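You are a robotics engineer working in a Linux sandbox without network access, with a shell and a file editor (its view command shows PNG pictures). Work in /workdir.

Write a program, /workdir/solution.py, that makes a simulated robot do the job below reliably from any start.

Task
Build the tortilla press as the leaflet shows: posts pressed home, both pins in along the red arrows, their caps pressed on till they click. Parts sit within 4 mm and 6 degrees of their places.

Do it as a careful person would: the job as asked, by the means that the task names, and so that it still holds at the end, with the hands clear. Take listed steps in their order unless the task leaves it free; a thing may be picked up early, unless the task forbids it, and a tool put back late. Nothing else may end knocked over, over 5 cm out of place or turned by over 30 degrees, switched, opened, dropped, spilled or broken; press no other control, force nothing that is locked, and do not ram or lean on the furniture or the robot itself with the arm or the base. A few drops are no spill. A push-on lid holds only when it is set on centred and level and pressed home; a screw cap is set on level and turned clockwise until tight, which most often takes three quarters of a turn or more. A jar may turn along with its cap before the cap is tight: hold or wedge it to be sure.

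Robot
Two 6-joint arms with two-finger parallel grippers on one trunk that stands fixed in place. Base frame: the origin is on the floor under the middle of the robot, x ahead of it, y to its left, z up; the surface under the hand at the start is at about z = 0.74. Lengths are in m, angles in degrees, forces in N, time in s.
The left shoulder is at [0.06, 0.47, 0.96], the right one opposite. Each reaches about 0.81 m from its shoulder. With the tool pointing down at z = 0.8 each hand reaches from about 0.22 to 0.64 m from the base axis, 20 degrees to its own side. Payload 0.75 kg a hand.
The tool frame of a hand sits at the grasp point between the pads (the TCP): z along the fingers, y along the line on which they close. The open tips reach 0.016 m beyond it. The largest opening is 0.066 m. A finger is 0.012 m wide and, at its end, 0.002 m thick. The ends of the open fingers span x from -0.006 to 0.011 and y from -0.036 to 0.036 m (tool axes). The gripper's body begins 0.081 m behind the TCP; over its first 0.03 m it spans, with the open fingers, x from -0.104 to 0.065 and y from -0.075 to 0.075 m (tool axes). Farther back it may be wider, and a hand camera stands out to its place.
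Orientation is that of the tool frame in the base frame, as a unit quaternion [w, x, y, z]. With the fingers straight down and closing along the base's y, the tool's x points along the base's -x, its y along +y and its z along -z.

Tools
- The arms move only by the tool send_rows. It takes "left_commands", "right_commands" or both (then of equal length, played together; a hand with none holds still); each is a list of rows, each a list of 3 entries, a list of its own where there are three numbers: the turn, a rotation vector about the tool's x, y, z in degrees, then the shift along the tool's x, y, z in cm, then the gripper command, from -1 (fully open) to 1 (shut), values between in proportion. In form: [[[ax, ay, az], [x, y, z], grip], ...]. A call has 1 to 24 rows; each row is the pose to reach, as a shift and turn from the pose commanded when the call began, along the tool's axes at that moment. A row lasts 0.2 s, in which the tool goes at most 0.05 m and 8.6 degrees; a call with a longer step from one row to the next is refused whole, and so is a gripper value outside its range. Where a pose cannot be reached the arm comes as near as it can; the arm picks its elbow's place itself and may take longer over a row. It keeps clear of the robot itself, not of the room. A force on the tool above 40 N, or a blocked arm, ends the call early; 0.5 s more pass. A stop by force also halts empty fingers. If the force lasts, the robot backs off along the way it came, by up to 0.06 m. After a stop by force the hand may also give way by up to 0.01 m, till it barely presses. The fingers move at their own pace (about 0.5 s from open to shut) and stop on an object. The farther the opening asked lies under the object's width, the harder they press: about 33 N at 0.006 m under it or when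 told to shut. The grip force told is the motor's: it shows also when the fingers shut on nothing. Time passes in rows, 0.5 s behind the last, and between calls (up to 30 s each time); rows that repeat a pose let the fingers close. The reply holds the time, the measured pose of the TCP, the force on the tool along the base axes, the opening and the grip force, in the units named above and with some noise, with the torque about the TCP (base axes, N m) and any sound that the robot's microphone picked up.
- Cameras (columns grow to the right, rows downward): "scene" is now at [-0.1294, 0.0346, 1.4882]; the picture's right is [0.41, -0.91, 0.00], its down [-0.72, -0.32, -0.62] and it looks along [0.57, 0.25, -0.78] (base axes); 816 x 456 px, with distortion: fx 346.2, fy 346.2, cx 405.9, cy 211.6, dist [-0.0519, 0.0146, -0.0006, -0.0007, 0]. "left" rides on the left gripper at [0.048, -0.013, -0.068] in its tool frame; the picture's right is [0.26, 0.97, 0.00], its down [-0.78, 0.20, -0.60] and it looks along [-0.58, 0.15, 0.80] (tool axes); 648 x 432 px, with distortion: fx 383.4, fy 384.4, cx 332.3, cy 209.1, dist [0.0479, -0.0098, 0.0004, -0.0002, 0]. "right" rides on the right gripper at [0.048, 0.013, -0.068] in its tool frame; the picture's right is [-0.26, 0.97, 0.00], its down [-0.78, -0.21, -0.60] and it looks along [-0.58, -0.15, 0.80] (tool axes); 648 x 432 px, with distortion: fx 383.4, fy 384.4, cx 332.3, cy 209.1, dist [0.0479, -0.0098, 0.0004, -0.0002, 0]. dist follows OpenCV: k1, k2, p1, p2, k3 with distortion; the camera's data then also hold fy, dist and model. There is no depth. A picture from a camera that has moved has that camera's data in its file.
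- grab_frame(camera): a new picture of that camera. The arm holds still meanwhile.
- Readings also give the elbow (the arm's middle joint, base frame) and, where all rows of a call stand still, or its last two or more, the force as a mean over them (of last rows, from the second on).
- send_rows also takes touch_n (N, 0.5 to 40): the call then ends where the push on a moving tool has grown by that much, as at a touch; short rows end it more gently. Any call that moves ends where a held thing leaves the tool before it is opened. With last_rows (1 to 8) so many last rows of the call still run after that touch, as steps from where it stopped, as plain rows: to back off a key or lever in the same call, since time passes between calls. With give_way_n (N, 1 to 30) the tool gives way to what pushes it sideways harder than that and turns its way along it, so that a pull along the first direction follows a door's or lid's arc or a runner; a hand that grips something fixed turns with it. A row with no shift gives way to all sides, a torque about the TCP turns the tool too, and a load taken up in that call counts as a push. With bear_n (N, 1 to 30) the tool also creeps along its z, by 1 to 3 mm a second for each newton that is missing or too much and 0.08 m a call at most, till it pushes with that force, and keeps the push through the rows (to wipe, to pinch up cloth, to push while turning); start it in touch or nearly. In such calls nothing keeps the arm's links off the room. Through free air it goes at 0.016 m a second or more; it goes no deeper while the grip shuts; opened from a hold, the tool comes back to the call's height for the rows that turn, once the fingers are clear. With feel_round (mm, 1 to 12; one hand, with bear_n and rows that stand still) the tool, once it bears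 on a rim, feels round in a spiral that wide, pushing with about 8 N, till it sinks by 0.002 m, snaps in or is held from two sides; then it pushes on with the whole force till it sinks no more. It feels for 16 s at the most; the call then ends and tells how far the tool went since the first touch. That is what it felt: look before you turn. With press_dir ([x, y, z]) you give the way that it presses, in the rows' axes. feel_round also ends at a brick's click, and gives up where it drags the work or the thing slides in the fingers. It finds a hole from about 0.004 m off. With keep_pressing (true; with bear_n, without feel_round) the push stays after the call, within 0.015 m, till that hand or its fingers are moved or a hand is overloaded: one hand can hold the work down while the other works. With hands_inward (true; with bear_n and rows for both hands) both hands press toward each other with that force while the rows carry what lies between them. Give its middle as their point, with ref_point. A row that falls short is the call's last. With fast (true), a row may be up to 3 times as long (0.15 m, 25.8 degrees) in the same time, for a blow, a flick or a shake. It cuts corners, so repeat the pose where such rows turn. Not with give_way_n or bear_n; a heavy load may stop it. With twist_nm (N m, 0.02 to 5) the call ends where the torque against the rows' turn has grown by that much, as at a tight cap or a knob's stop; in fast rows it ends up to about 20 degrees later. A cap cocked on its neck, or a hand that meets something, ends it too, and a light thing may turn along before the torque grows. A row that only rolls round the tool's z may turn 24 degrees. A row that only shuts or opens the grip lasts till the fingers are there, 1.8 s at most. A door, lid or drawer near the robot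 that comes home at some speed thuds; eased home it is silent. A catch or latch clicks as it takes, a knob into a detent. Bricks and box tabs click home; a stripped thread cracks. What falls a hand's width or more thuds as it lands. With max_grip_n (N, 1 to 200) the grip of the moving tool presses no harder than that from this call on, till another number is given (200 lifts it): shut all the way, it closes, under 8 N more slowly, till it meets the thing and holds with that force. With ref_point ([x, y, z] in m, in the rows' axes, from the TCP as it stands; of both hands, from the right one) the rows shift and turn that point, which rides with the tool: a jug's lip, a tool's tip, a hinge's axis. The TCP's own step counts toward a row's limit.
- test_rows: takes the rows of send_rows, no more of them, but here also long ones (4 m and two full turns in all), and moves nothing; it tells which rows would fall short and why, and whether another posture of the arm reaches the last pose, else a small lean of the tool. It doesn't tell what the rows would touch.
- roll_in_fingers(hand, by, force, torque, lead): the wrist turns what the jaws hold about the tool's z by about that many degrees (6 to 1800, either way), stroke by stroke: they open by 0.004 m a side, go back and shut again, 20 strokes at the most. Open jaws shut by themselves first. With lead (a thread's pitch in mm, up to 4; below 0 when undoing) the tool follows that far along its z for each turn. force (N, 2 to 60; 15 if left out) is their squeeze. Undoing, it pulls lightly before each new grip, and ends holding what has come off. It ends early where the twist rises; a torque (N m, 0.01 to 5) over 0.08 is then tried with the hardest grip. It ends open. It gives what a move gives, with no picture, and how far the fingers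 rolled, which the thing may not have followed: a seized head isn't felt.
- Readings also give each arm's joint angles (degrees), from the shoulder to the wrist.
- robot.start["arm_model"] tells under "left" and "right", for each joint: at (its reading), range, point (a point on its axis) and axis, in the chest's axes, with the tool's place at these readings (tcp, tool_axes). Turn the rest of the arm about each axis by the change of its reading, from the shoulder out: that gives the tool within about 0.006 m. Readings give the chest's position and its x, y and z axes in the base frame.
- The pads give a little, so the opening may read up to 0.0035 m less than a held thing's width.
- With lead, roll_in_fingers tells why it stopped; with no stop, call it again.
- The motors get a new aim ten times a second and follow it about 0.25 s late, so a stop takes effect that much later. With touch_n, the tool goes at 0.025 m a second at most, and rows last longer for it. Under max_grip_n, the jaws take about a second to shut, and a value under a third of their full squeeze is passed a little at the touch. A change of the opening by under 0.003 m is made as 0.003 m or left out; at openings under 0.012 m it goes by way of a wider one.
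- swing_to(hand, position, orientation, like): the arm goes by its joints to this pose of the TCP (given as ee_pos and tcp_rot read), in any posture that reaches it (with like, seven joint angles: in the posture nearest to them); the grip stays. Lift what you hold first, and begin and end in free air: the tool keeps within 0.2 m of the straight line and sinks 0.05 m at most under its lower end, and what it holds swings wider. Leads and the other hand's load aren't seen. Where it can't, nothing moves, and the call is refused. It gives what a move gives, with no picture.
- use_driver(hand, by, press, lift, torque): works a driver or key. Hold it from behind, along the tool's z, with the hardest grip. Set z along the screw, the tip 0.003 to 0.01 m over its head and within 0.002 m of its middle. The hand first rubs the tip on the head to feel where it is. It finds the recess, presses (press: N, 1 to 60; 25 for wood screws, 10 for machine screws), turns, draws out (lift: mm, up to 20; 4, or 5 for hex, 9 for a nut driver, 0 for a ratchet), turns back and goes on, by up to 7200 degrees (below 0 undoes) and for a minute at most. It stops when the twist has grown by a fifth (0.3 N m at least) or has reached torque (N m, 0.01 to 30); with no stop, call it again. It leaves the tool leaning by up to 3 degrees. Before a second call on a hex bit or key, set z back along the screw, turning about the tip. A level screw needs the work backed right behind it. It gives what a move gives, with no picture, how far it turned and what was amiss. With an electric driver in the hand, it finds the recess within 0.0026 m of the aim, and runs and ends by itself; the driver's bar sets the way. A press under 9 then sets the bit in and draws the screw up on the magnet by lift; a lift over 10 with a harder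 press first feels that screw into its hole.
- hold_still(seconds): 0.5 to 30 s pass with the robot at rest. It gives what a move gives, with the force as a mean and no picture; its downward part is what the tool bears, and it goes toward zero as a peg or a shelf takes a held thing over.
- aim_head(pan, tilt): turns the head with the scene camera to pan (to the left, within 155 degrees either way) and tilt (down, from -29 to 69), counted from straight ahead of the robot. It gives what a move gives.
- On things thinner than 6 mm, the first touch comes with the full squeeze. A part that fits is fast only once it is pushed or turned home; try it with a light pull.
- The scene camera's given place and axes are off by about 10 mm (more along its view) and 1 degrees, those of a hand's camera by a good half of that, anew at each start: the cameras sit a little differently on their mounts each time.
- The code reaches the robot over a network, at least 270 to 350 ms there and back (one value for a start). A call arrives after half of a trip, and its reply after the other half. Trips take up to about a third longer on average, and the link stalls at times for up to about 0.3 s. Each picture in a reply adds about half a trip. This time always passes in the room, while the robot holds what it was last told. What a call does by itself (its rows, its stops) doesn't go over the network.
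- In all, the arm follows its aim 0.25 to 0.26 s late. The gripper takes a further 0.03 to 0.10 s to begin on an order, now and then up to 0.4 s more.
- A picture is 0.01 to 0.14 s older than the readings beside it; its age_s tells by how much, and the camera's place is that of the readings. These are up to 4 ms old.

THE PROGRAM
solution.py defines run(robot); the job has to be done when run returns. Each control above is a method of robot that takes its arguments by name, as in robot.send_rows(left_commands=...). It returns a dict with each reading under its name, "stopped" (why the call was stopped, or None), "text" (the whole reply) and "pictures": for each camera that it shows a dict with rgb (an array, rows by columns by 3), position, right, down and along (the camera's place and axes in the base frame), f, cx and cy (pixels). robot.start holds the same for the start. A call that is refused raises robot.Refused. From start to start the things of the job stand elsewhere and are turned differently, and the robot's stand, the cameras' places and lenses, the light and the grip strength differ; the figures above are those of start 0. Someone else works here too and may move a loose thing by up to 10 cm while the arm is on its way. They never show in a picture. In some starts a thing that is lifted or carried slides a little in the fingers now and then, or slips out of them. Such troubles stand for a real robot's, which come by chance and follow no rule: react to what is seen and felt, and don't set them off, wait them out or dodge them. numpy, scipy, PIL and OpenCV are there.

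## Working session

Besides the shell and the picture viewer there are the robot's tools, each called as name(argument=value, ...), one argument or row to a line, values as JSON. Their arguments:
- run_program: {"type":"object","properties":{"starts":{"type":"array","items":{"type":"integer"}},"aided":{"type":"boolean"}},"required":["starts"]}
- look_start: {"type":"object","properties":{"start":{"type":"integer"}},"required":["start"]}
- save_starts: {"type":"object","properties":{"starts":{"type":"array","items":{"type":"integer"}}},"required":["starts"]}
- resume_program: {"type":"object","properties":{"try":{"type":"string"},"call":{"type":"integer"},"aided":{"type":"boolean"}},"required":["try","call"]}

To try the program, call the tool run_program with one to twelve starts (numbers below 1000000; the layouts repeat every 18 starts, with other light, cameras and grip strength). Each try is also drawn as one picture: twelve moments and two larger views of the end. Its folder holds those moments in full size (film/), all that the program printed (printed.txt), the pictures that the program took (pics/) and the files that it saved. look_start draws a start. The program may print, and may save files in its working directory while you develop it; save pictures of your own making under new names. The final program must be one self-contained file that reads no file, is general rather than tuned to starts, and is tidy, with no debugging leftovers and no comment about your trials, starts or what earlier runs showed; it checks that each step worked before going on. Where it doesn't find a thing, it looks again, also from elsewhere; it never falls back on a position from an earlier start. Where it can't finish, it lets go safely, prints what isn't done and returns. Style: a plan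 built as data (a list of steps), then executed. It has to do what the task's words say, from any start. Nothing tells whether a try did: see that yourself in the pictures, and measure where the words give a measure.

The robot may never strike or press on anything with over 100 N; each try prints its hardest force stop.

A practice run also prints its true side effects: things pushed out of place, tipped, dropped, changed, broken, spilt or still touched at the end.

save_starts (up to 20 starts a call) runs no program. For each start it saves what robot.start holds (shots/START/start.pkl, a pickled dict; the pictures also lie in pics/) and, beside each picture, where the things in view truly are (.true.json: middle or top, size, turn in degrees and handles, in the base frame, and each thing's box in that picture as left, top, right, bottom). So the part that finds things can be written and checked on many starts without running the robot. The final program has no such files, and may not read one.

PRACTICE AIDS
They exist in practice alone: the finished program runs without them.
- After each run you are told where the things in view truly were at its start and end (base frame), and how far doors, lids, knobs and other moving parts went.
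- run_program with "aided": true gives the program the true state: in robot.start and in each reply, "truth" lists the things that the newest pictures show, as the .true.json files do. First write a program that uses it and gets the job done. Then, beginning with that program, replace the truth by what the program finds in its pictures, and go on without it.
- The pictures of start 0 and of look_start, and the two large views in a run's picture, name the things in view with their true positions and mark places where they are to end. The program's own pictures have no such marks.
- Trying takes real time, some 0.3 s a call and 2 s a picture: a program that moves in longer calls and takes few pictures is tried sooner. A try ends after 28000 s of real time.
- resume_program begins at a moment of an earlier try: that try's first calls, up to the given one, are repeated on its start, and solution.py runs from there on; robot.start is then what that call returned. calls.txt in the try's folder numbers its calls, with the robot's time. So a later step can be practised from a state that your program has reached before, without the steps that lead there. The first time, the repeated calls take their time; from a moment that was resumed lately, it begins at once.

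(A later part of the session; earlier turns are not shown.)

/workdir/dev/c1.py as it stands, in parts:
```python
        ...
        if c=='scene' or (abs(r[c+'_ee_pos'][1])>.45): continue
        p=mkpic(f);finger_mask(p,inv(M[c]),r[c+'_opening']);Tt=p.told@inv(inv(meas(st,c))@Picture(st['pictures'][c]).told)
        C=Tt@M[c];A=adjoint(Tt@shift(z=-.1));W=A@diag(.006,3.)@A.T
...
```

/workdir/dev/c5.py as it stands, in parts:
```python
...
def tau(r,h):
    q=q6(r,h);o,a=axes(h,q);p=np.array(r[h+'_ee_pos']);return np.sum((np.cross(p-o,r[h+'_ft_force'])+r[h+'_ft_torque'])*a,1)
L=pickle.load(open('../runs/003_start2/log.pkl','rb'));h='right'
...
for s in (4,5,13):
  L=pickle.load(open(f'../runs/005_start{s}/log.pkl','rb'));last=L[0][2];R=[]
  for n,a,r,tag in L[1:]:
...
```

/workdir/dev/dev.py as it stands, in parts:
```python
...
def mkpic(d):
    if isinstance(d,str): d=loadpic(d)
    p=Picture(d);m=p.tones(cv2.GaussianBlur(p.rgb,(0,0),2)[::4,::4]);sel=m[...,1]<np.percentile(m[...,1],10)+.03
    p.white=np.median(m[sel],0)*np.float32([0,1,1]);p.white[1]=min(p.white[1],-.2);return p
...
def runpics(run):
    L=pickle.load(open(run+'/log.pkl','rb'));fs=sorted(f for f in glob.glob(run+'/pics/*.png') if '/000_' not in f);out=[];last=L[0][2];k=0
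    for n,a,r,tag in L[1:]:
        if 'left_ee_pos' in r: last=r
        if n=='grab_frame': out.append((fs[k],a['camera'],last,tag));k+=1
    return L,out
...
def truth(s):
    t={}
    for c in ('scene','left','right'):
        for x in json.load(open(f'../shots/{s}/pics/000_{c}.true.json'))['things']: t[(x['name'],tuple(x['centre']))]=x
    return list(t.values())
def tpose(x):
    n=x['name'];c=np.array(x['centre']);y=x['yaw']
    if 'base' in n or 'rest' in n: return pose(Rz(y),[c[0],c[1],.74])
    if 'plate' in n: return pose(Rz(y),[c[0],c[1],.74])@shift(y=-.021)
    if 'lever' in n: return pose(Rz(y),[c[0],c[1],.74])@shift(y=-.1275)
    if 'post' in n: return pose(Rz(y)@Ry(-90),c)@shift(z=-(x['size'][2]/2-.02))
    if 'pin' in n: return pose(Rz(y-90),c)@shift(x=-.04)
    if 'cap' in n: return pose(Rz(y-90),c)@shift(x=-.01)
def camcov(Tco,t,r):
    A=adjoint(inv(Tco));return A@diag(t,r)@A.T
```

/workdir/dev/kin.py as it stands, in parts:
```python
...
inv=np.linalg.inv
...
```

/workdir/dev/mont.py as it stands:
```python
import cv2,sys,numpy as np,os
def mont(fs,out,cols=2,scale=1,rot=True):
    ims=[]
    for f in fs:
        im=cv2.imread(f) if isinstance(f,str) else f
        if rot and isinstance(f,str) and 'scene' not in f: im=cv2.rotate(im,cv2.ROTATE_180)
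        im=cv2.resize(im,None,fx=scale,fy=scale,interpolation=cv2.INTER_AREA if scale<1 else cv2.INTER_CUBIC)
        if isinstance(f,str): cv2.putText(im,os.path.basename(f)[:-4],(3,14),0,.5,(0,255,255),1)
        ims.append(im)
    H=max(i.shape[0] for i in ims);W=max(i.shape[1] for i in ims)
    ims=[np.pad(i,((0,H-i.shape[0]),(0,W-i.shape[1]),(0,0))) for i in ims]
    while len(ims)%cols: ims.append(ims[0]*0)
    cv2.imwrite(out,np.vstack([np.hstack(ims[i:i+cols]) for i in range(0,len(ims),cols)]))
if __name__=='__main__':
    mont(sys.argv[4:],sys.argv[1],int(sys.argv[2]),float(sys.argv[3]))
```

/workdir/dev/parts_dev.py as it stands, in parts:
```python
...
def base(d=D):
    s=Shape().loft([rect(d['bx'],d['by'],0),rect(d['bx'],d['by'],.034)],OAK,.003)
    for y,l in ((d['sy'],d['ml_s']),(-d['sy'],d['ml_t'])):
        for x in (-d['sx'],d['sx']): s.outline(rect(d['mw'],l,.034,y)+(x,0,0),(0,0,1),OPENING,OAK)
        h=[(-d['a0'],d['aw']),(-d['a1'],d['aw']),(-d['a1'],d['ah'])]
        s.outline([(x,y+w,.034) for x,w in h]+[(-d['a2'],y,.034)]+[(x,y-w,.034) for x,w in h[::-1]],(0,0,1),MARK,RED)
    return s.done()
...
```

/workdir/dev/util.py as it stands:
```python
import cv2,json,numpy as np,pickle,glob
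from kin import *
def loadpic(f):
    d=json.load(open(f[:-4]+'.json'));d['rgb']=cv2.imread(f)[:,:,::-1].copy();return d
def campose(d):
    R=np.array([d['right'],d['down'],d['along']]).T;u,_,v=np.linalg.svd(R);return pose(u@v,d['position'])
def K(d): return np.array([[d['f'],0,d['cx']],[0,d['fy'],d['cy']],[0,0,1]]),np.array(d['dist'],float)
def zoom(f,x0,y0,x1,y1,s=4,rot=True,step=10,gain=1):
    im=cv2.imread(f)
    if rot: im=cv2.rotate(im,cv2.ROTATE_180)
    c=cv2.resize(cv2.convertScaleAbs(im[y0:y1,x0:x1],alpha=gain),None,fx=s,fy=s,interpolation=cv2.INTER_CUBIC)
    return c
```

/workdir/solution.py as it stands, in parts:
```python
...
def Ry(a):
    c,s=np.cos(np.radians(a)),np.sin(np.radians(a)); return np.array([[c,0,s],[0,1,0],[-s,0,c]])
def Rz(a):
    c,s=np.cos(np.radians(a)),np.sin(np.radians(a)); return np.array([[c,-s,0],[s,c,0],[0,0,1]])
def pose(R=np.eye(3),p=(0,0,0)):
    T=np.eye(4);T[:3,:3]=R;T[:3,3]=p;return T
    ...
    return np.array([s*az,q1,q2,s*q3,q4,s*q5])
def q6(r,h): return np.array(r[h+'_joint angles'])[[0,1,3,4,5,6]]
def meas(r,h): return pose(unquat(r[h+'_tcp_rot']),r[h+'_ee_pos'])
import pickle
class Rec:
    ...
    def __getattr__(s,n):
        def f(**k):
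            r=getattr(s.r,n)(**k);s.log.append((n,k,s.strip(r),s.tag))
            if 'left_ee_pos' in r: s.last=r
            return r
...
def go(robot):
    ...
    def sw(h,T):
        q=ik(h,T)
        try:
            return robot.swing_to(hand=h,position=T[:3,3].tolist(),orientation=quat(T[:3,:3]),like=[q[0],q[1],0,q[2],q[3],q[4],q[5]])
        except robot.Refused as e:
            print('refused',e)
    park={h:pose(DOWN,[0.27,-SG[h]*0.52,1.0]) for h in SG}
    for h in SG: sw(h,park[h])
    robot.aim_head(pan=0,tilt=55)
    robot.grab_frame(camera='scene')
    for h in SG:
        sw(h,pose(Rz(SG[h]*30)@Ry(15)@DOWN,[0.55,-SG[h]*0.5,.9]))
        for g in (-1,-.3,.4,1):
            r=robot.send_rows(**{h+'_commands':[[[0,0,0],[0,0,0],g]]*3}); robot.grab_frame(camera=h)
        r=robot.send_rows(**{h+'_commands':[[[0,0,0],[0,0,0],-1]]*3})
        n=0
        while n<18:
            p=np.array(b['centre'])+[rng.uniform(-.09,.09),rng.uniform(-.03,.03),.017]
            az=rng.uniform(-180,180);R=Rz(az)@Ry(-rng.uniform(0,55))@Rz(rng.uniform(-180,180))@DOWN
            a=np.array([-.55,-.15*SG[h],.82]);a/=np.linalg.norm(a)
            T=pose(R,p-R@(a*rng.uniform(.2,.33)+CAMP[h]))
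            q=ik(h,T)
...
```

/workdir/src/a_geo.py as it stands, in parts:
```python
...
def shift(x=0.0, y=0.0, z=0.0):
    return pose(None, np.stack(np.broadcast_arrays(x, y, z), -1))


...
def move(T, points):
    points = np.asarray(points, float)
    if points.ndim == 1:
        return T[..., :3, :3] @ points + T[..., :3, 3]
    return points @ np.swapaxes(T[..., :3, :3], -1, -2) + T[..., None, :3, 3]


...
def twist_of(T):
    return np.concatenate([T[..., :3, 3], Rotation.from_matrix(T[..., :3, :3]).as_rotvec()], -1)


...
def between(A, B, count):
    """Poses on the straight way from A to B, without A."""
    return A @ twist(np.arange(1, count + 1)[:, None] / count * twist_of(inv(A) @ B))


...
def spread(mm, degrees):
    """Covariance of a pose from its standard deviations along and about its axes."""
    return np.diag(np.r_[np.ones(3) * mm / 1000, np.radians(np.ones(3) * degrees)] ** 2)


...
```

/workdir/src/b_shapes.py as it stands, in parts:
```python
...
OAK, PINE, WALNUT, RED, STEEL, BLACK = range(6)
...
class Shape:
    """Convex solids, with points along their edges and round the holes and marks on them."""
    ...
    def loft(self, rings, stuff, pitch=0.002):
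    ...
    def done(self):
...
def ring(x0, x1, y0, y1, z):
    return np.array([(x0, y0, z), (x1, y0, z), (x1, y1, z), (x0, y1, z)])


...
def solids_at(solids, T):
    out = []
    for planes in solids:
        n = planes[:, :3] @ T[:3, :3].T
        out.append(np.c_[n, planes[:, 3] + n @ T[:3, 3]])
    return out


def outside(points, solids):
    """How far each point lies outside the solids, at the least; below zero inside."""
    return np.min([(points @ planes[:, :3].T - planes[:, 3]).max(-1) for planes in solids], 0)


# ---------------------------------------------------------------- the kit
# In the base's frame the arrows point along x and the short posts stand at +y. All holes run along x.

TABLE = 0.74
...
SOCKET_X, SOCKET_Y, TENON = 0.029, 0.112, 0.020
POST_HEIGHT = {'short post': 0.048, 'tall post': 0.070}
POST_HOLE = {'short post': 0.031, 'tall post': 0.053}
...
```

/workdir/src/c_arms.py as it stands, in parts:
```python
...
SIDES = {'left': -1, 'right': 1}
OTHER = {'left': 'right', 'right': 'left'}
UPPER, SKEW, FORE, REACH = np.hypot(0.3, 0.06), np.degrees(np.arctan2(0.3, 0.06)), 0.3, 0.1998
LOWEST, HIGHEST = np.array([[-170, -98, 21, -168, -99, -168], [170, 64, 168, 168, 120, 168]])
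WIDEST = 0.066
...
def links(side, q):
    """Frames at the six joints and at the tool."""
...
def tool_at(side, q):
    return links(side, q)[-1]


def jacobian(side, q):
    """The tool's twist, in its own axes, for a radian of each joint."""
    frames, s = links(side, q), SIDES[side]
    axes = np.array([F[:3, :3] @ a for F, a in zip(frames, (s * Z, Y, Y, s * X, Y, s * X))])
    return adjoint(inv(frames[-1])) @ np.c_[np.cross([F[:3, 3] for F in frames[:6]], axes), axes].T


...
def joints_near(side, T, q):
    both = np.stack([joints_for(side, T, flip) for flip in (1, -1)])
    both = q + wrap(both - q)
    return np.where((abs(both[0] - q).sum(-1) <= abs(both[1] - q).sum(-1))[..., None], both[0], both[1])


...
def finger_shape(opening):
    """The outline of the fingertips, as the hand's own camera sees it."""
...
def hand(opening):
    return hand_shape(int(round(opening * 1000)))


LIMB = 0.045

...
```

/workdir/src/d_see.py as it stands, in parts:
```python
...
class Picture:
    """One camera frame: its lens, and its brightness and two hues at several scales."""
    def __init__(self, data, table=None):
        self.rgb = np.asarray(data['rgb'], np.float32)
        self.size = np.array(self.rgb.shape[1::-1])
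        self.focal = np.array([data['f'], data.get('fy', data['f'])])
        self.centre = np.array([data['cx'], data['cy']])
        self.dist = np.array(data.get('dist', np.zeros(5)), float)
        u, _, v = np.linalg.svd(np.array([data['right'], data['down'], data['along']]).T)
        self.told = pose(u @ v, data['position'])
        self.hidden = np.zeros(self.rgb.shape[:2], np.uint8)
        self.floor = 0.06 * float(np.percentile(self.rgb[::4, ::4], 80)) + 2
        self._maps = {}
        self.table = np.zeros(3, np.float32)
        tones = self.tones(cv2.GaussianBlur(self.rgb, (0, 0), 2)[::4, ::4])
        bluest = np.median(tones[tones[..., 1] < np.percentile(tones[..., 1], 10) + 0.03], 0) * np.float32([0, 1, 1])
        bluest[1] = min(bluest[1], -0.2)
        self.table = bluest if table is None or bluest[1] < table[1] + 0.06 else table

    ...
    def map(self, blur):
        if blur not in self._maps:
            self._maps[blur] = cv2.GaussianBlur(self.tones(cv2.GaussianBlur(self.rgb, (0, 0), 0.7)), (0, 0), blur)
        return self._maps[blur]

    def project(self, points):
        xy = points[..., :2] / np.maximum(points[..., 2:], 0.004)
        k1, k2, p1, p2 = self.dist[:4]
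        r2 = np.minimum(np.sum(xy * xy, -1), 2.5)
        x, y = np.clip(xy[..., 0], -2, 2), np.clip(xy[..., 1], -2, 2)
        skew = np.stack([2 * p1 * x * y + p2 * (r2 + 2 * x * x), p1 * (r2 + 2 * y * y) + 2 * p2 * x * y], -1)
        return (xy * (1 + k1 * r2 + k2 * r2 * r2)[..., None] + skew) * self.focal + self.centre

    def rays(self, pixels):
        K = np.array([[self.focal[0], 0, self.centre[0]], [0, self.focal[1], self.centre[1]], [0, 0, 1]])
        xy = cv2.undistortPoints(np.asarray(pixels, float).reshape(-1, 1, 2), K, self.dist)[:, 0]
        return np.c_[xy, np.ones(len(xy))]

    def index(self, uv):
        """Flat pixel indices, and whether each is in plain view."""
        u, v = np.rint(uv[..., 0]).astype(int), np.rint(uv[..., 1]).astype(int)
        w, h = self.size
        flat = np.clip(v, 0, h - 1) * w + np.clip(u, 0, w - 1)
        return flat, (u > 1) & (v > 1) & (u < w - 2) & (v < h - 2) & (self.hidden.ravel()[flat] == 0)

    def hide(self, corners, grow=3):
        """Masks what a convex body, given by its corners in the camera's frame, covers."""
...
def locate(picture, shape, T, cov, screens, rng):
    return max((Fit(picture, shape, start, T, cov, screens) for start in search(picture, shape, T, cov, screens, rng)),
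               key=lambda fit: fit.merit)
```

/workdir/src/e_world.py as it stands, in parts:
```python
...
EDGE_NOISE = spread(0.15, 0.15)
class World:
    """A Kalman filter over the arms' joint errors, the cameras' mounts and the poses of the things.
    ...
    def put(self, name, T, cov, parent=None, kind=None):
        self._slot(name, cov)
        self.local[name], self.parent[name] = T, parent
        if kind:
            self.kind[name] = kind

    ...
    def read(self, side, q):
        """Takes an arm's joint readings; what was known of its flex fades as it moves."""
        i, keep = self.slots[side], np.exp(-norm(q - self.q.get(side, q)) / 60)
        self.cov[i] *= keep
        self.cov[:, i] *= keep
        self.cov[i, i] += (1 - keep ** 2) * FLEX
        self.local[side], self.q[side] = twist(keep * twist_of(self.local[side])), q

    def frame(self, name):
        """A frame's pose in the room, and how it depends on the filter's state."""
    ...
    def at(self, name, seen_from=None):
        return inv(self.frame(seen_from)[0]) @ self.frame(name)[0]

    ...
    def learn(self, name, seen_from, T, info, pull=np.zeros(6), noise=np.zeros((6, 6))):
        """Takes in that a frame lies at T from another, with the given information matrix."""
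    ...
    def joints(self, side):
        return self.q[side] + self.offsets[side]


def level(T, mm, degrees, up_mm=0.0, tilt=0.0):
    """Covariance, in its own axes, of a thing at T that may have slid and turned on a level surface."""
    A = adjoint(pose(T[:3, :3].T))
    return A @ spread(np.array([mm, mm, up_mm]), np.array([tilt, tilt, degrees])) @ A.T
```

View /tmp/m.png

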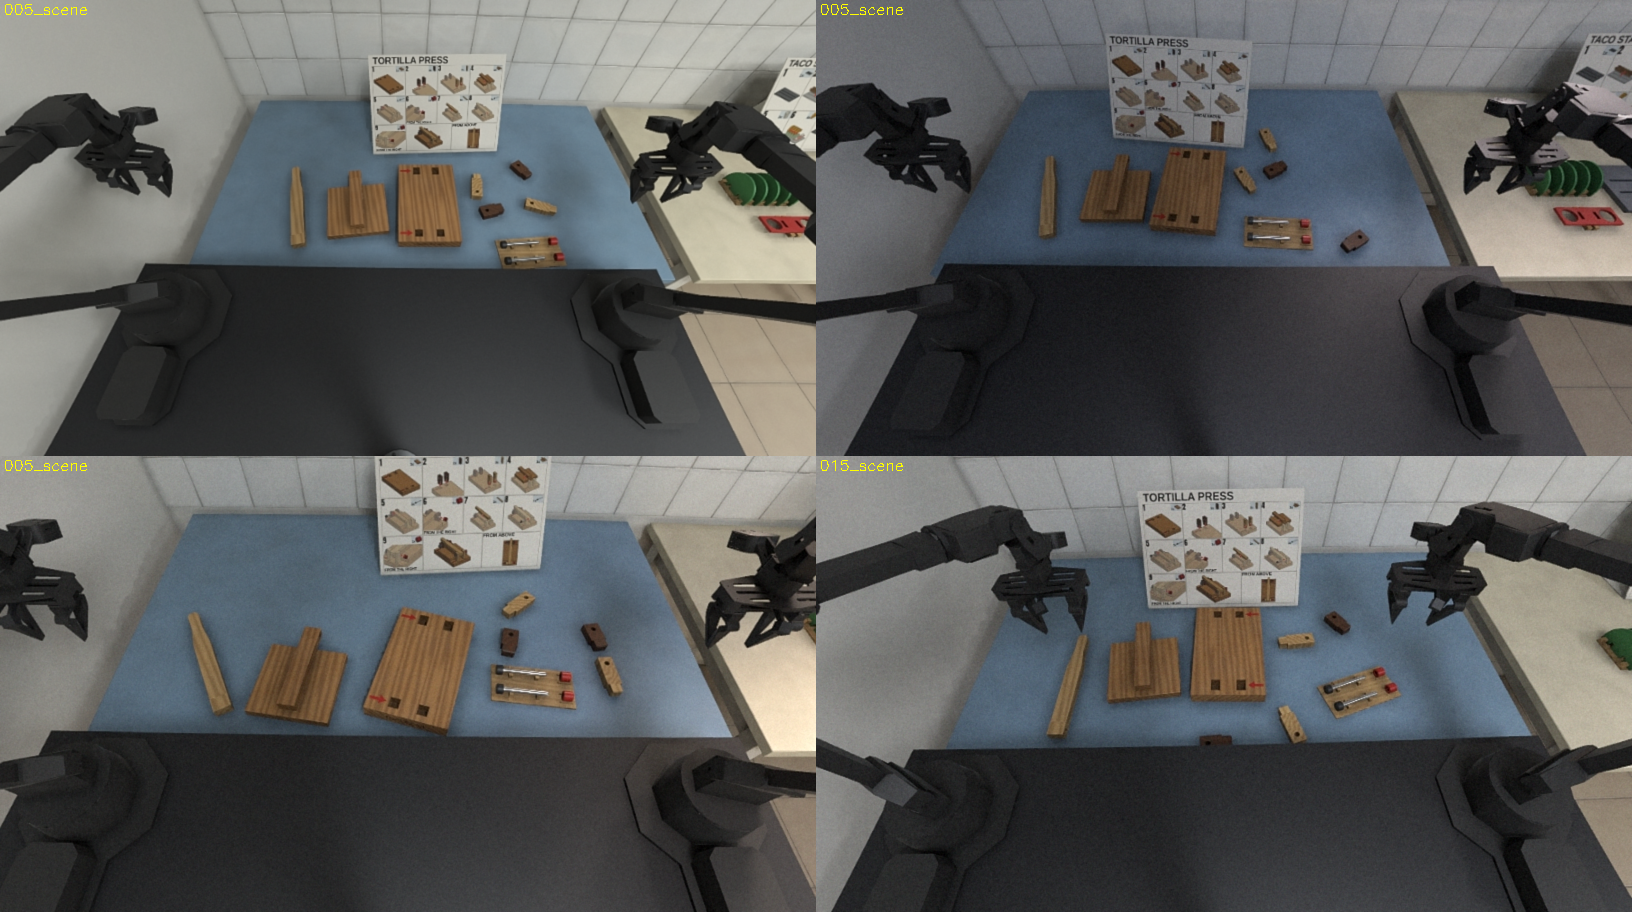

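```bash
cd /workdir/dev; python3 - <<'E'
from dev import *
ims=[]
for s in (4,5,13):
    L,P=runpics(f'../runs/005_start{s}')
    for f,c,r,t in P:
        if c=='scene': continue
        p=Picture(loadpic(f))
        e=np.array([[.18,y,.87] for y in np.linspace(-.5,.5,50)]);x=move(inv(p.told),e);uv=p.project(x)
        ok=(x[:,2]>.05)&(uv>0).all(1)&(uv<p.size).all(1)
        if ok.sum()>8:
            im=cv2.convertScaleAbs(p.rgb[:,:,::-1],alpha=1.8)
            for (xx,z),col in (((.18,.87),(0,255,0)),((.16,.74),(0,0,255))):
                e=np.array([[xx,y,z] for y in np.linspace(-.5,.5,100)]);x=move(inv(p.told),e)
                for u in p.project(x[x[:,2]>.05]): cv2.circle(im,(int(u[0]),int(u[1])),2,col,-1)
            cv2.putText(im,f'{s} {f[-13:-4]} {p.told[:3,3].round(2)}',(5,20),0,.7,(0,255,255),2)
            ims.append(im)
print(len(ims));mont(ims[:9],'/tmp/m.png',3,.8)
E
cat ../runs/005_start4/printed.txt | head; grep -o "leaflet[^\n]*" -r ../runs/*/printed.txt ../shots/*/pics/*.true.json | head -5
```

```text
6
../shots/3/pics/000_left.true.json:leaflet", "ce
../shots/3/pics/000_right.true.json:leaflet", "ce
../shots/3/pics/000_scene.true.json:leaflet", "ce
../shots/4/pics/000_left.true.json:leaflet", "ce
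../shots/4/pics/000_right.true.json:leaflet", "ce
```

View /tmp/m.png

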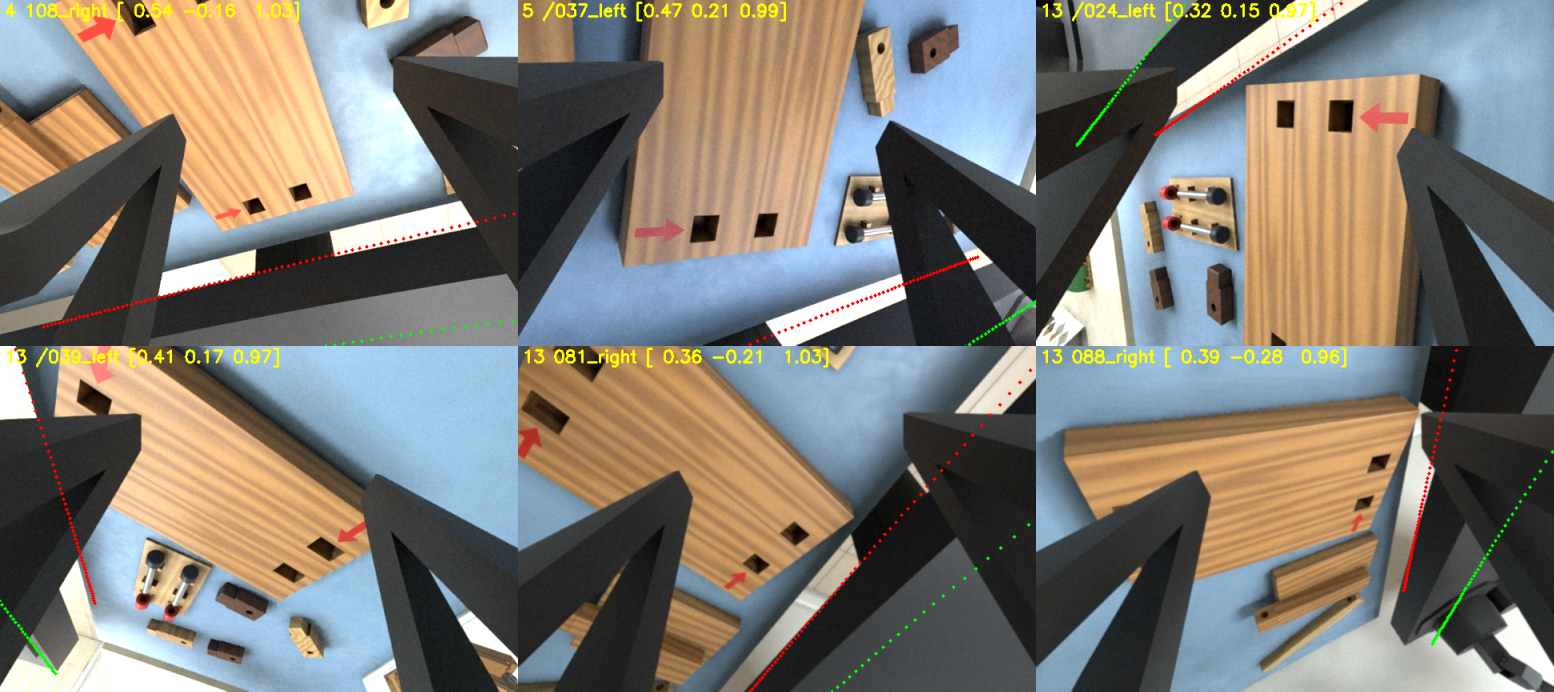

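```bash
cd /workdir/dev; python3 - <<'E'
from dev import *
G=pickle.load(open('G.pkl','rb'));print(G[0].keys())
def cam(s,f):
    p=mkpic(f);Tb=tpose([x for x in truth(s) if 'base' in x['name']][0]);T=inv(p.told)@Tb
    ft=locate(p,base(),T,camcov(T,.012,2.5),(),rng);print(ft.share);return p,Tb@inv(ft.T)
def ray(p,C,uv):
    d=C[:3,:3]@p.rays([uv])[0];return C[:3,3],d
p,C=cam(4,'../runs/005_start4/pics/108_right.png')
p2,C2=cam(4,'../runs/005_start4/pics/005_scene.png')
o2,d2=ray(p2,C2,(400,266))
for nm,uv in (('top',(340/.8,289/.8)),('top',(250/.8,305/.8)),('bottom',(340/.8,255/.8)),('table',(300/.8,234/.8))):
    o,d=ray(p,C,uv);t=np.linalg.solve(np.c_[d[[0,2]],-d2[[0,2]]],(o2-o)[[0,2]]);print(nm,o+t[0]*d,o+d*(.74-o[2])/d[2])
for s in range(18):
    t=truth(s);b=[x for x in t if 'base' in x['name']][0]
    print(s,b['centre'][:2],b['yaw'],[(x['name'],x['centre'],x['size'],x['yaw'],x['tilt']) for x in t if not any(k in x['name'] for k in ('post','pin','cap','base','plate','lever'))])
E
```

```text
dict_keys(['T', 'prior', 'cov', 'fit', 's', 'h', 'q', 'Tt', 'M', 'f', 'r', 'name'])
0.9370459892046993
0.9472496721156132
top [ 0.18510564 -0.10709199  0.82362616] [ 0.04443705 -0.08789662  0.74      ]
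top [0.18586128 0.01239527 0.822003  ] [0.04926889 0.07720523 0.74      ]
bottom [ 0.20141781 -0.11748689  0.7885866 ] [ 0.13456357 -0.10997871  0.74      ]
table [ 0.21753659 -0.07204323  0.75396245] [ 0.201499   -0.06788946  0.74      ]
0 [0.431, 0.035] 83.0 []
1 [0.349, -0.064] -94.0 []
2 [0.358, 0.042] -91.0 []
3 [0.464, -0.011] 88.0 [('leaflet', [0.732, -0.001, 0.873], [0.42, 0.193, 0.265], -90.0, 0)]
4 [0.42, -0.069] -89.0 [('leaflet', [0.741, -0.101, 0.873], [0.42, 0.193, 0.265], -87.0, 0)]
5 [0.45, 0.079] -96.0 []
6 [0.455, 0.037] -97.0 []
7 [0.442, -0.034] -101.0 []
8 [0.498, -0.068] -93.0 []
9 [0.526, -0.047] 89.0 []
10 [0.542, -0.054] -100.0 []
11 [0.512, 0.029] -93.0 []
12 [0.411, 0.021] -91.0 []
13 [0.376, -0.049] -106.0 []
14 [0.349, 0.084] -93.0 []
15 [0.492, 0.063] 98.0 []
16 [0.402, 0.14] 90.0 []
17 [0.434, -0.102] -97.0 []
```

```bash
cd /workdir/src && python3 - <<'E'
s=open('c_arms.py').read()
a=s.index('LIMB = 0.045')
s=s[:a]+'''def bar(x0, x1, y, z0, z1):
    return Shape().loft([ring(x0, x1, -y, y, z) for z in (z0, z1)], BLACK, 0.03).done()


LIMBS = {1: bar(0.08, UPPER + 0.03, 0.045, -0.04, 0.06), 2: bar(-0.03, FORE + 0.025, 0.042, -0.035, 0.035)}
TRUNK = bar(-0.3, 0.188, 0.62, 0.6, 0.826)


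def arm_bodies(side, q, opening):
    """The hand and the limbs of an arm, as pairs of a pose and a shape."""
    frames = links(side, q)
    return [(frames[-1], hand(opening))] + [(frames[i], shape) for i, shape in LIMBS.items()]


AMPLE = 0.05


def clearance(bodies, obstacles, floor=True):
    """The least room, up to AMPLE, between moving bodies (many poses each) and fixed ones."""
    least = np.full(len(bodies[0][0]), AMPLE)
    for T, shape in bodies:
        if floor:
            least = np.minimum(least, (shape.skin @ T[:, 2, :3].T + T[:, 2, 3]).min(0) - TABLE)
        for place, other in obstacles:
            rel = inv(place) @ T
            near = np.flatnonzero((outside(move(rel, shape.middle), other.solids) < shape.radius + AMPLE) & (least > -0.004))
            if len(near):
                rel = rel[near].astype(np.float32)
                least[near] = np.minimum(least[near], np.minimum(
                    outside(move(rel, shape.skin), other.solids).min(1), outside(move(inv(rel), other.skin), shape.solids).min(1)))
    return least
'''
open('c_arms.py','w').write(s)
E
cat > f_rig.py <<'E'
from e_world import *

# ---------------------------------------------------------------- driving the robot

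SAG = np.array([0, 3.2, 0.65, 6.5, 3.5, 0])
STICK, STICK_UNDER_LOAD = np.array([[0.18, 0, 0, 0.14, 0.25, 0.28], [0, 2.3, 1.6, 0, 0, 0]])
STIFFNESS = np.radians([43, 150, 150, 12, 25, 10])


class Trouble(Exception):
    """A step did not go as planned."""


def lag(side, q, way, force=np.zeros(3)):
    """By how many degrees each joint comes to rest beyond its aim, moving that way with a force on the tool."""
    J, R = jacobian(side, q), tool_at(side, q)[:3, :3]
    lever = -R[2] @ (J[:3] + np.cross(J[3:].T, (-0.015, 0, -0.1)).T)
    return SAG * lever - way * (STICK + STICK_UNDER_LOAD * abs(lever)) + force @ R @ J[:3] / STIFFNESS


def pinned(side, q, T, degrees):
    """Rounded joint readings, made to agree with the tool's pose as it is told."""
    J = jacobian(side, q)
    miss = twist_of(inv(tool_at(side, q)) @ T)
    doubt = np.radians(0.04) ** 2
    return q + np.degrees(doubt * J.T @ np.linalg.solve(doubt * J @ J.T + spread(0.05, degrees), miss))


class Arm:
    def __init__(self):
        self.aim, self.mount = None, None
        self.grip, self.opening, self.force, self.weight = -1.0, WIDEST, np.zeros(3), 0.0
        self.drift = np.zeros((3, 6))


class Rig:
    """The robot's controls, in terms of where things truly are."""

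    def __init__(self, robot):
        self.robot, self.world, self.rng = robot, World(), np.random.default_rng(0)
        self.arms = {side: Arm() for side in SIDES}
        self.tables, self.heard = {}, ''
        self.note(robot.start)
        self.world.put('scene camera', np.eye(4), spread(np.array([7, 7, 12]), 0.8), 'head')
        for side, arm in self.arms.items():
            self.lose_aim(side)
            picture = Picture(robot.start['pictures'][side])
            self.tables[side] = picture.table
            arm.mount = inv(tool_at(side, self.world.q[side])) @ picture.told
            self.world.put(side + ' camera', arm.mount, spread(np.array([4, 4, 6]), 0.4), side)
            T = inv(arm.mount)
            fit = locate(picture, finger_shape(arm.opening), T, self.world.doubt(side, side + ' camera'), (), self.rng)
            if fit.share > 0.5:
                self.world.learn(side, side + ' camera', fit.T, fit.info, fit.pull, spread(0.1, 0.1))

    def note(self, reply):
        for side, arm in self.arms.items():
            if side + '_ee_pos' in reply:
                q = np.delete(reply[side + '_joint angles'], 2)
                T = pose(Rotation.from_quat(np.roll(reply[side + '_tcp_rot'], -1)).as_matrix(), reply[side + '_ee_pos'])
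                self.world.read(side, pinned(side, q, T, 0.06))
                arm.opening, arm.force = reply[side + '_opening'], np.array(reply[side + '_ft_force'])
        return reply

    def call(self, control, **arguments):
        try:
            return self.note(getattr(self.robot, control)(**arguments))
        except self.robot.Refused as refusal:
            raise Trouble(f'the robot refused a move: {refusal}')

    def lose_aim(self, side):
        q = self.world.q[side]
        self.arms[side].aim = self.aim_for(side, q, np.zeros(6))

    def aim_for(self, side, q, way, force=np.zeros(3)):
        arm = self.arms[side]
        return q - lag(side, q, way, force - arm.weight * Z) - arm.drift[way.astype(int), range(6)]

    def reading_for(self, side, T, near):
        """The joint readings at which the tool truly is at T."""
        world = self.world
        q = joints_near(side, T @ inv(world.local[side]), near + world.offsets[side]) - world.offsets[side]
        if not np.isfinite(q).all():
            raise Trouble('a pose is out of reach')
        return q

    # -- plain moves

    def play(self, aims, **options):
        """Sends the arms through lists of joint aims, all of one length, as rows."""
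        aims = {side: np.vstack([self.arms[side].aim, path]) for side, path in aims.items()}
        poses = [tool_at(side, path) for side, path in aims.items()]
        steps = np.max([np.maximum(d / 0.04, a / 7) for d, a in (gap(T[:-1], T[1:]) for T in poses)], 0)
        times = np.concatenate([i + np.arange(1, n + 1) / n for i, n in enumerate(np.floor(steps).astype(int) + 1)])
        for first in range(0, len(times), 24):
            rows, ends = {}, {}
            for side, path in aims.items():
                arm = self.arms[side]
                q = np.array([np.interp(times[first:first + 24], range(len(path)), joint) for joint in path.T]).T
                rows[side + '_commands'] = [[np.degrees(v[3:]).tolist(), (100 * v[:3]).tolist(), arm.grip]
                                            for v in twist_of(inv(tool_at(side, arm.aim)) @ tool_at(side, q))]
                ends[side] = q[-1]
            reply = self.call('send_rows', **rows, **options)
            for side in aims:
                self.arms[side].aim = ends[side]
            if reply['stopped']:
                for side in aims:
                    self.lose_aim(side)
                break
        return reply

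    def swing(self, side, q):
        aim = self.aim_for(side, q, np.zeros(6))
        T = tool_at(side, aim)
        reply = self.call('swing_to', hand=side, position=T[:3, 3].tolist(), like=np.insert(aim, 2, 0).tolist(),
                          orientation=np.roll(Rotation.from_matrix(T[:3, :3]).as_quat(), 1).tolist())
        self.arms[side].aim = aim
        if reply['stopped']:
            self.lose_aim(side)
            raise Trouble(f'the arm was stopped: {reply["stopped"]}')

    def set_grip(self, side, opening, **options):
        arm = self.arms[side]
        arm.grip = float(np.clip(1 - 2 * opening / WIDEST, -1, 1))
        return self.play({side: [arm.aim] * 3}, **options)

    def follow(self, side, path, free=True, force=np.zeros(3), **options):
        """Moves through joint readings, leading each joint by its friction, and eases off at the end."""
        arm, start = self.arms[side], self.world.q[side]
        steps = np.diff(np.vstack([start, path]), axis=0)
        ways = np.sign(steps) * (abs(steps) > 0.02)
        aims = [self.aim_for(side, q, way, force) for q, way in zip(path, ways)]
        reply = self.play({side: aims + aims[-1:] * 2 + [self.aim_for(side, path[-1], np.zeros(6), force)]}, **options)
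        if free and not reply['stopped']:
            way, miss = ways[-1].astype(int), np.clip(self.world.q[side] - path[-1], -0.7, 0.7)
            arm.drift += 0.3 * miss * abs(way)
            arm.drift[way, range(6)] += 0.4 * miss * abs(way)
        return reply

    def line(self, side, T, speed=0.06, **options):
        """Moves the tool straight to T."""
        start, q, path = self.world.at(side), self.world.q[side], []
        distance, degrees = gap(start, T)
        for P in between(start, T, int(max(distance / (0.2 * speed), degrees / 5)) + 1):
            q = self.reading_for(side, P, q)
            path.append(q)
        return self.follow(side, np.array(path), **options)

    def settle(self, side, T, point=np.zeros(3), within=0.0006, tries=4):
        """Corrects the hand until a point that rides with it is where it would be with the tool at T."""
        for attempt in range(tries + 1):
            now = self.world.at(side)
            miss = norm(move(now, point) - move(T, point)) + 0.03 * np.radians(gap(now, T)[1])
            if miss < within or attempt == tries:
                return miss
            self.line(side, T)

    # -- keeping clear

    def obstacles(self, side, ignore=()):
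        world, other = self.world, OTHER[side]
        things = [name for name in world.kind if name not in ignore and world.parent[name] != side]
        bodies = [(world.at(name), world.shape(name)) for name in things] + [(np.eye(4), TRUNK)]
        return bodies + ([] if other in ignore else arm_bodies(other, world.joints(other), self.arms[other].opening))

    def moving(self, side, q):
        """The arm and what it holds, at true joint angles."""
        bodies = arm_bodies(side, q, self.arms[side].opening)
        held = self.world.held(side)
        return bodies + ([(bodies[0][0] @ self.world.local[held], self.world.shape(held))] if held else [])

    def route(self, side, goal):
        """Waypoints, in true joint angles, from where the arm is to the goal."""
        start, obstacles = self.world.joints(side), self.obstacles(side)
        ends = clearance(self.moving(side, np.array([start, goal])), obstacles)

        def clear(a, b):
            q = np.linspace(a, b, int(norm((b - a) * SWEEP) / 0.012) + 3)
            tool = tool_at(side, q)[:, :3, 3]
            need = np.min([end - 0.002 + 0.15 * norm((q - e) * SWEEP, axis=1) for end, e in zip(ends, (start, goal))], 0)
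            if tool[:, 2].min() < min(tool[0, 2], tool[-1, 2]) - 0.03 or abs(tool[:, 1]).max() > 0.66:
                return False
            return all((clearance(self.moving(side, q[part]), obstacles) > np.minimum(need[part], 0.025)).all()
                       for part in (slice(1, None, 5), slice(None)))

        if clear(start, goal):
            return [goal]
        for attempt in range(400):
            share = self.rng.uniform(0.2, 0.8)
            noise = self.rng.standard_normal((2, 6)) * (1, 1, 1, 2, 2, 2) * min(3 + attempt / 6, 30)
            ways = [start + share * (goal - start)] if attempt % 2 == 0 else [start, goal]
            ways = [np.clip(q + n + RAISE * self.rng.uniform(0.3, 1.6), LOWEST, HIGHEST) for q, n in zip(ways, noise)]
            stops = [start] + ways + [goal]
            if (clearance(self.moving(side, np.array(ways)), obstacles) > 0.025).all() and all(map(clear, stops, stops[1:])):
                return stops[1:]
        raise Trouble('there is no clear way for the arm')

    def go(self, side, goal):
        for q in self.route(side, goal):
            self.swing(side, q - self.world.offsets[side])

    # -- looking

    def snap(self, camera):
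        picture = Picture(self.call('grab_frame', camera=camera)['pictures'][camera], self.tables.get(camera))
        self.tables[camera] = picture.table
        if camera == 'scene':
            self.world.head = picture.told
        else:
            self.world.read(camera, pinned(camera, self.world.q[camera], picture.told @ inv(self.arms[camera].mount), 0.03))
            for corners in hand(self.arms[camera].opening).corners[:6]:
                picture.hide(move(self.world.at(camera, camera + ' camera'), corners))
        picture.camera = camera + ' camera'
        return picture

    def screens(self, camera, but=None):
        """All that could stand in a camera's way, as solids in its frame."""
        world = self.world
        bodies = [(world.at(name), world.shape(name)) for name in world.kind if name != but] + [(np.eye(4), TRUNK)]
        for side, arm in self.arms.items():
            if camera != side + ' camera':
                bodies += arm_bodies(side, world.joints(side), arm.opening)
        view = inv(world.at(camera))
        return [solid for T, shape in bodies for solid in solids_at(shape.solids, view @ T)]

    def spot(self, picture, name):
        """Looks for a thing about where it should be: True if it is there, False if not, None if out of view."""
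        world, camera = self.world, picture.camera
        cov = world.doubt(name, camera) + spread(0.4, 0.3)
        fit = locate(picture, world.shape(name), world.at(name, camera), cov, self.screens(camera, name), self.rng)
        picture.fits[name] = fit
        if fit.seen < 14:
            return None
        if fit.share < 0.55 or fit.surprise > 40:
            return False
        world.learn(name, camera, fit.T, fit.info, fit.pull, EDGE_NOISE)
        return True

    def look(self, camera, *names):
        picture = self.snap(camera)
        return {name: self.spot(picture, name) for name in names}


SWEEP = np.radians([0.55, 0.55, 0.4, 0.15, 0.2, 0.1])
RAISE = np.array([0, -14, 0, 0, 0, 0])
E
sed -i 's/        self._maps = {}$/        self._maps, self.fits, self.camera = {}, {}, None/' d_see.py
cat > /workdir/dev/devrt.py <<'E'
# development runtime: logging, overlays, truth
import pickle, sys, traceback, time as _time
np.set_printoptions(suppress=True, linewidth=200, precision=4)
LOG = open('log.txt', 'w')
def say(*a):
    print(*a, file=LOG); LOG.flush()
class Rec:
    def __init__(s, robot):
        s.r = robot; s.log = []; s.start = robot.start; s.Refused = robot.Refused; s.last = robot.start; s.tag = None; s.n = 0; s.truth = robot.start.get('truth')
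        s.log.append(('start', {}, s.strip(robot.start), None))
    def strip(s, r):
        d = {k: v for k, v in r.items() if k != 'pictures'}
        d['pictures'] = {c: {k: v for k, v in p.items() if k != 'rgb'} for c, p in r.get('pictures', {}).items()}
        return d
    def __getattr__(s, n):
        def f(**k):
            s.n += 1
            try: r = getattr(s.r, n)(**k)
            except s.Refused as e:
                s.log.append((n, k, str(e), s.tag)); say(f'#{s.n} REFUSED', n, e); raise
            s.log.append((n, k, s.strip(r), s.tag))
            if 'left_ee_pos' in r: s.last = r
            if r.get('truth'): s.truth = r['truth']
            if r.get('stopped'): say(f'#{s.n} STOPPED', r['stopped'])
            for l in r.get('text', '').split('\n'):
                if not l.startswith(('time', 'left_', 'right_', 'chest', 'head pan', 'left joints', 'right joints', 'stopped')) and n != 'grab_frame': say(f'#{s.n} TEXT', l[:300])
            return r
        return f
    def save(s): pickle.dump(s.log, open('log.pkl', 'wb'))
def overlay(p, n):
    im = cv2.convertScaleAbs(p.rgb[:, :, ::-1], alpha=1.3)
    for f in p.fits.values():
        if not hasattr(f, 'edges'): continue
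        for uv, g in zip(f.edges.uv, f.good):
            x, y = np.rint(uv).astype(int)
            if 0 <= x < im.shape[1] and 0 <= y < im.shape[0]: im[y:y + 2, x:x + 2] = (0, 255, 0) if g > .4 else (255, 0, 255)
    if p.size[0] < 700: im = cv2.rotate(im, cv2.ROTATE_180)
    cv2.imwrite(f'v{n:04d}.jpg', im, [cv2.IMWRITE_JPEG_QUALITY, 88])
_spot = Rig.spot
def spot(self, picture, name):
    before = self.world.at(name, picture.camera)
    r = _spot(self, picture, name); f = picture.fits[name]
    if r is not None:
        say(f'#{self.robot.n} {picture.camera[:5]} {name}: {r} seen {f.seen:.0f} share {f.share:.2f} surp {getattr(f, "surprise", 0):.1f} moved', (twist_of(inv(before) @ f.T) * [1e3, 1e3, 1e3, 57.3, 57.3, 57.3]).round(1))
        overlay(picture, self.robot.n)
    else: say(f'#{self.robot.n} {picture.camera[:5]} {name}: unseen')
    return r
Rig.spot = spot
def tpose(x):
    n = x['name']; c = np.array(x['centre']); y = x['yaw']
    if 'base' in n or 'rest' in n: return pose(None, [c[0], c[1], .74]) @ Rz(y)
    if 'plate' in n: return pose(None, [c[0], c[1], .74]) @ Rz(y) @ shift(y=-.021)
    if 'lever' in n: return pose(None, [c[0], c[1], .74]) @ Rz(y) @ shift(y=-.1275)
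    if 'post' in n: return pose(None, c) @ Rz(y) @ Ry(-90) @ shift(z=-(x['size'][2] / 2 - .02))
    if 'pin' in n: return pose(None, c) @ Rz(y - 90) @ shift(x=-.042)
    if 'cap' in n: return pose(None, c) @ Rz(y - 90) @ shift(x=-.01)
def kind_of(n):
    return next((k for k in ('base', 'plate', 'lever', 'rest', 'short post', 'tall post', 'pin', 'cap') if k in n), None)
def from_truth(world, truth):
    count = {}; seen = set()
    for x in truth:
        k = kind_of(x['name'])
        if k and tuple(x['centre']) not in seen:
            seen.add(tuple(x['centre'])); count[k] = count.get(k, 0) + 1; T = tpose(x)
            world.put(k + (f' {count[k]}' if k in ('short post', 'tall post', 'pin', 'cap') else ''), T, level(T, 3, 1.5, .5, .2), None, k)
def mm(T): return (twist_of(T) * [1e3, 1e3, 1e3, 57.3, 57.3, 57.3]).round(1)
E
cat > /workdir/build.sh <<'E'
#!/bin/bash
# usage: build.sh [extra dev files...]
cd /workdir
cat src/[a-z]_*.py | grep -v -E '^from [a-z]_[a-z]+ import \*$' > /tmp/sol.py
for f in "$@"; do echo >> /tmp/sol.py; cat $f >> /tmp/sol.py; done
cp /tmp/sol.py solution.py; python3 -c "import ast;ast.parse(open('/workdir/solution.py').read())" && wc -l solution.py
E
chmod +x /workdir/build.sh
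```

```text
(no output)
```

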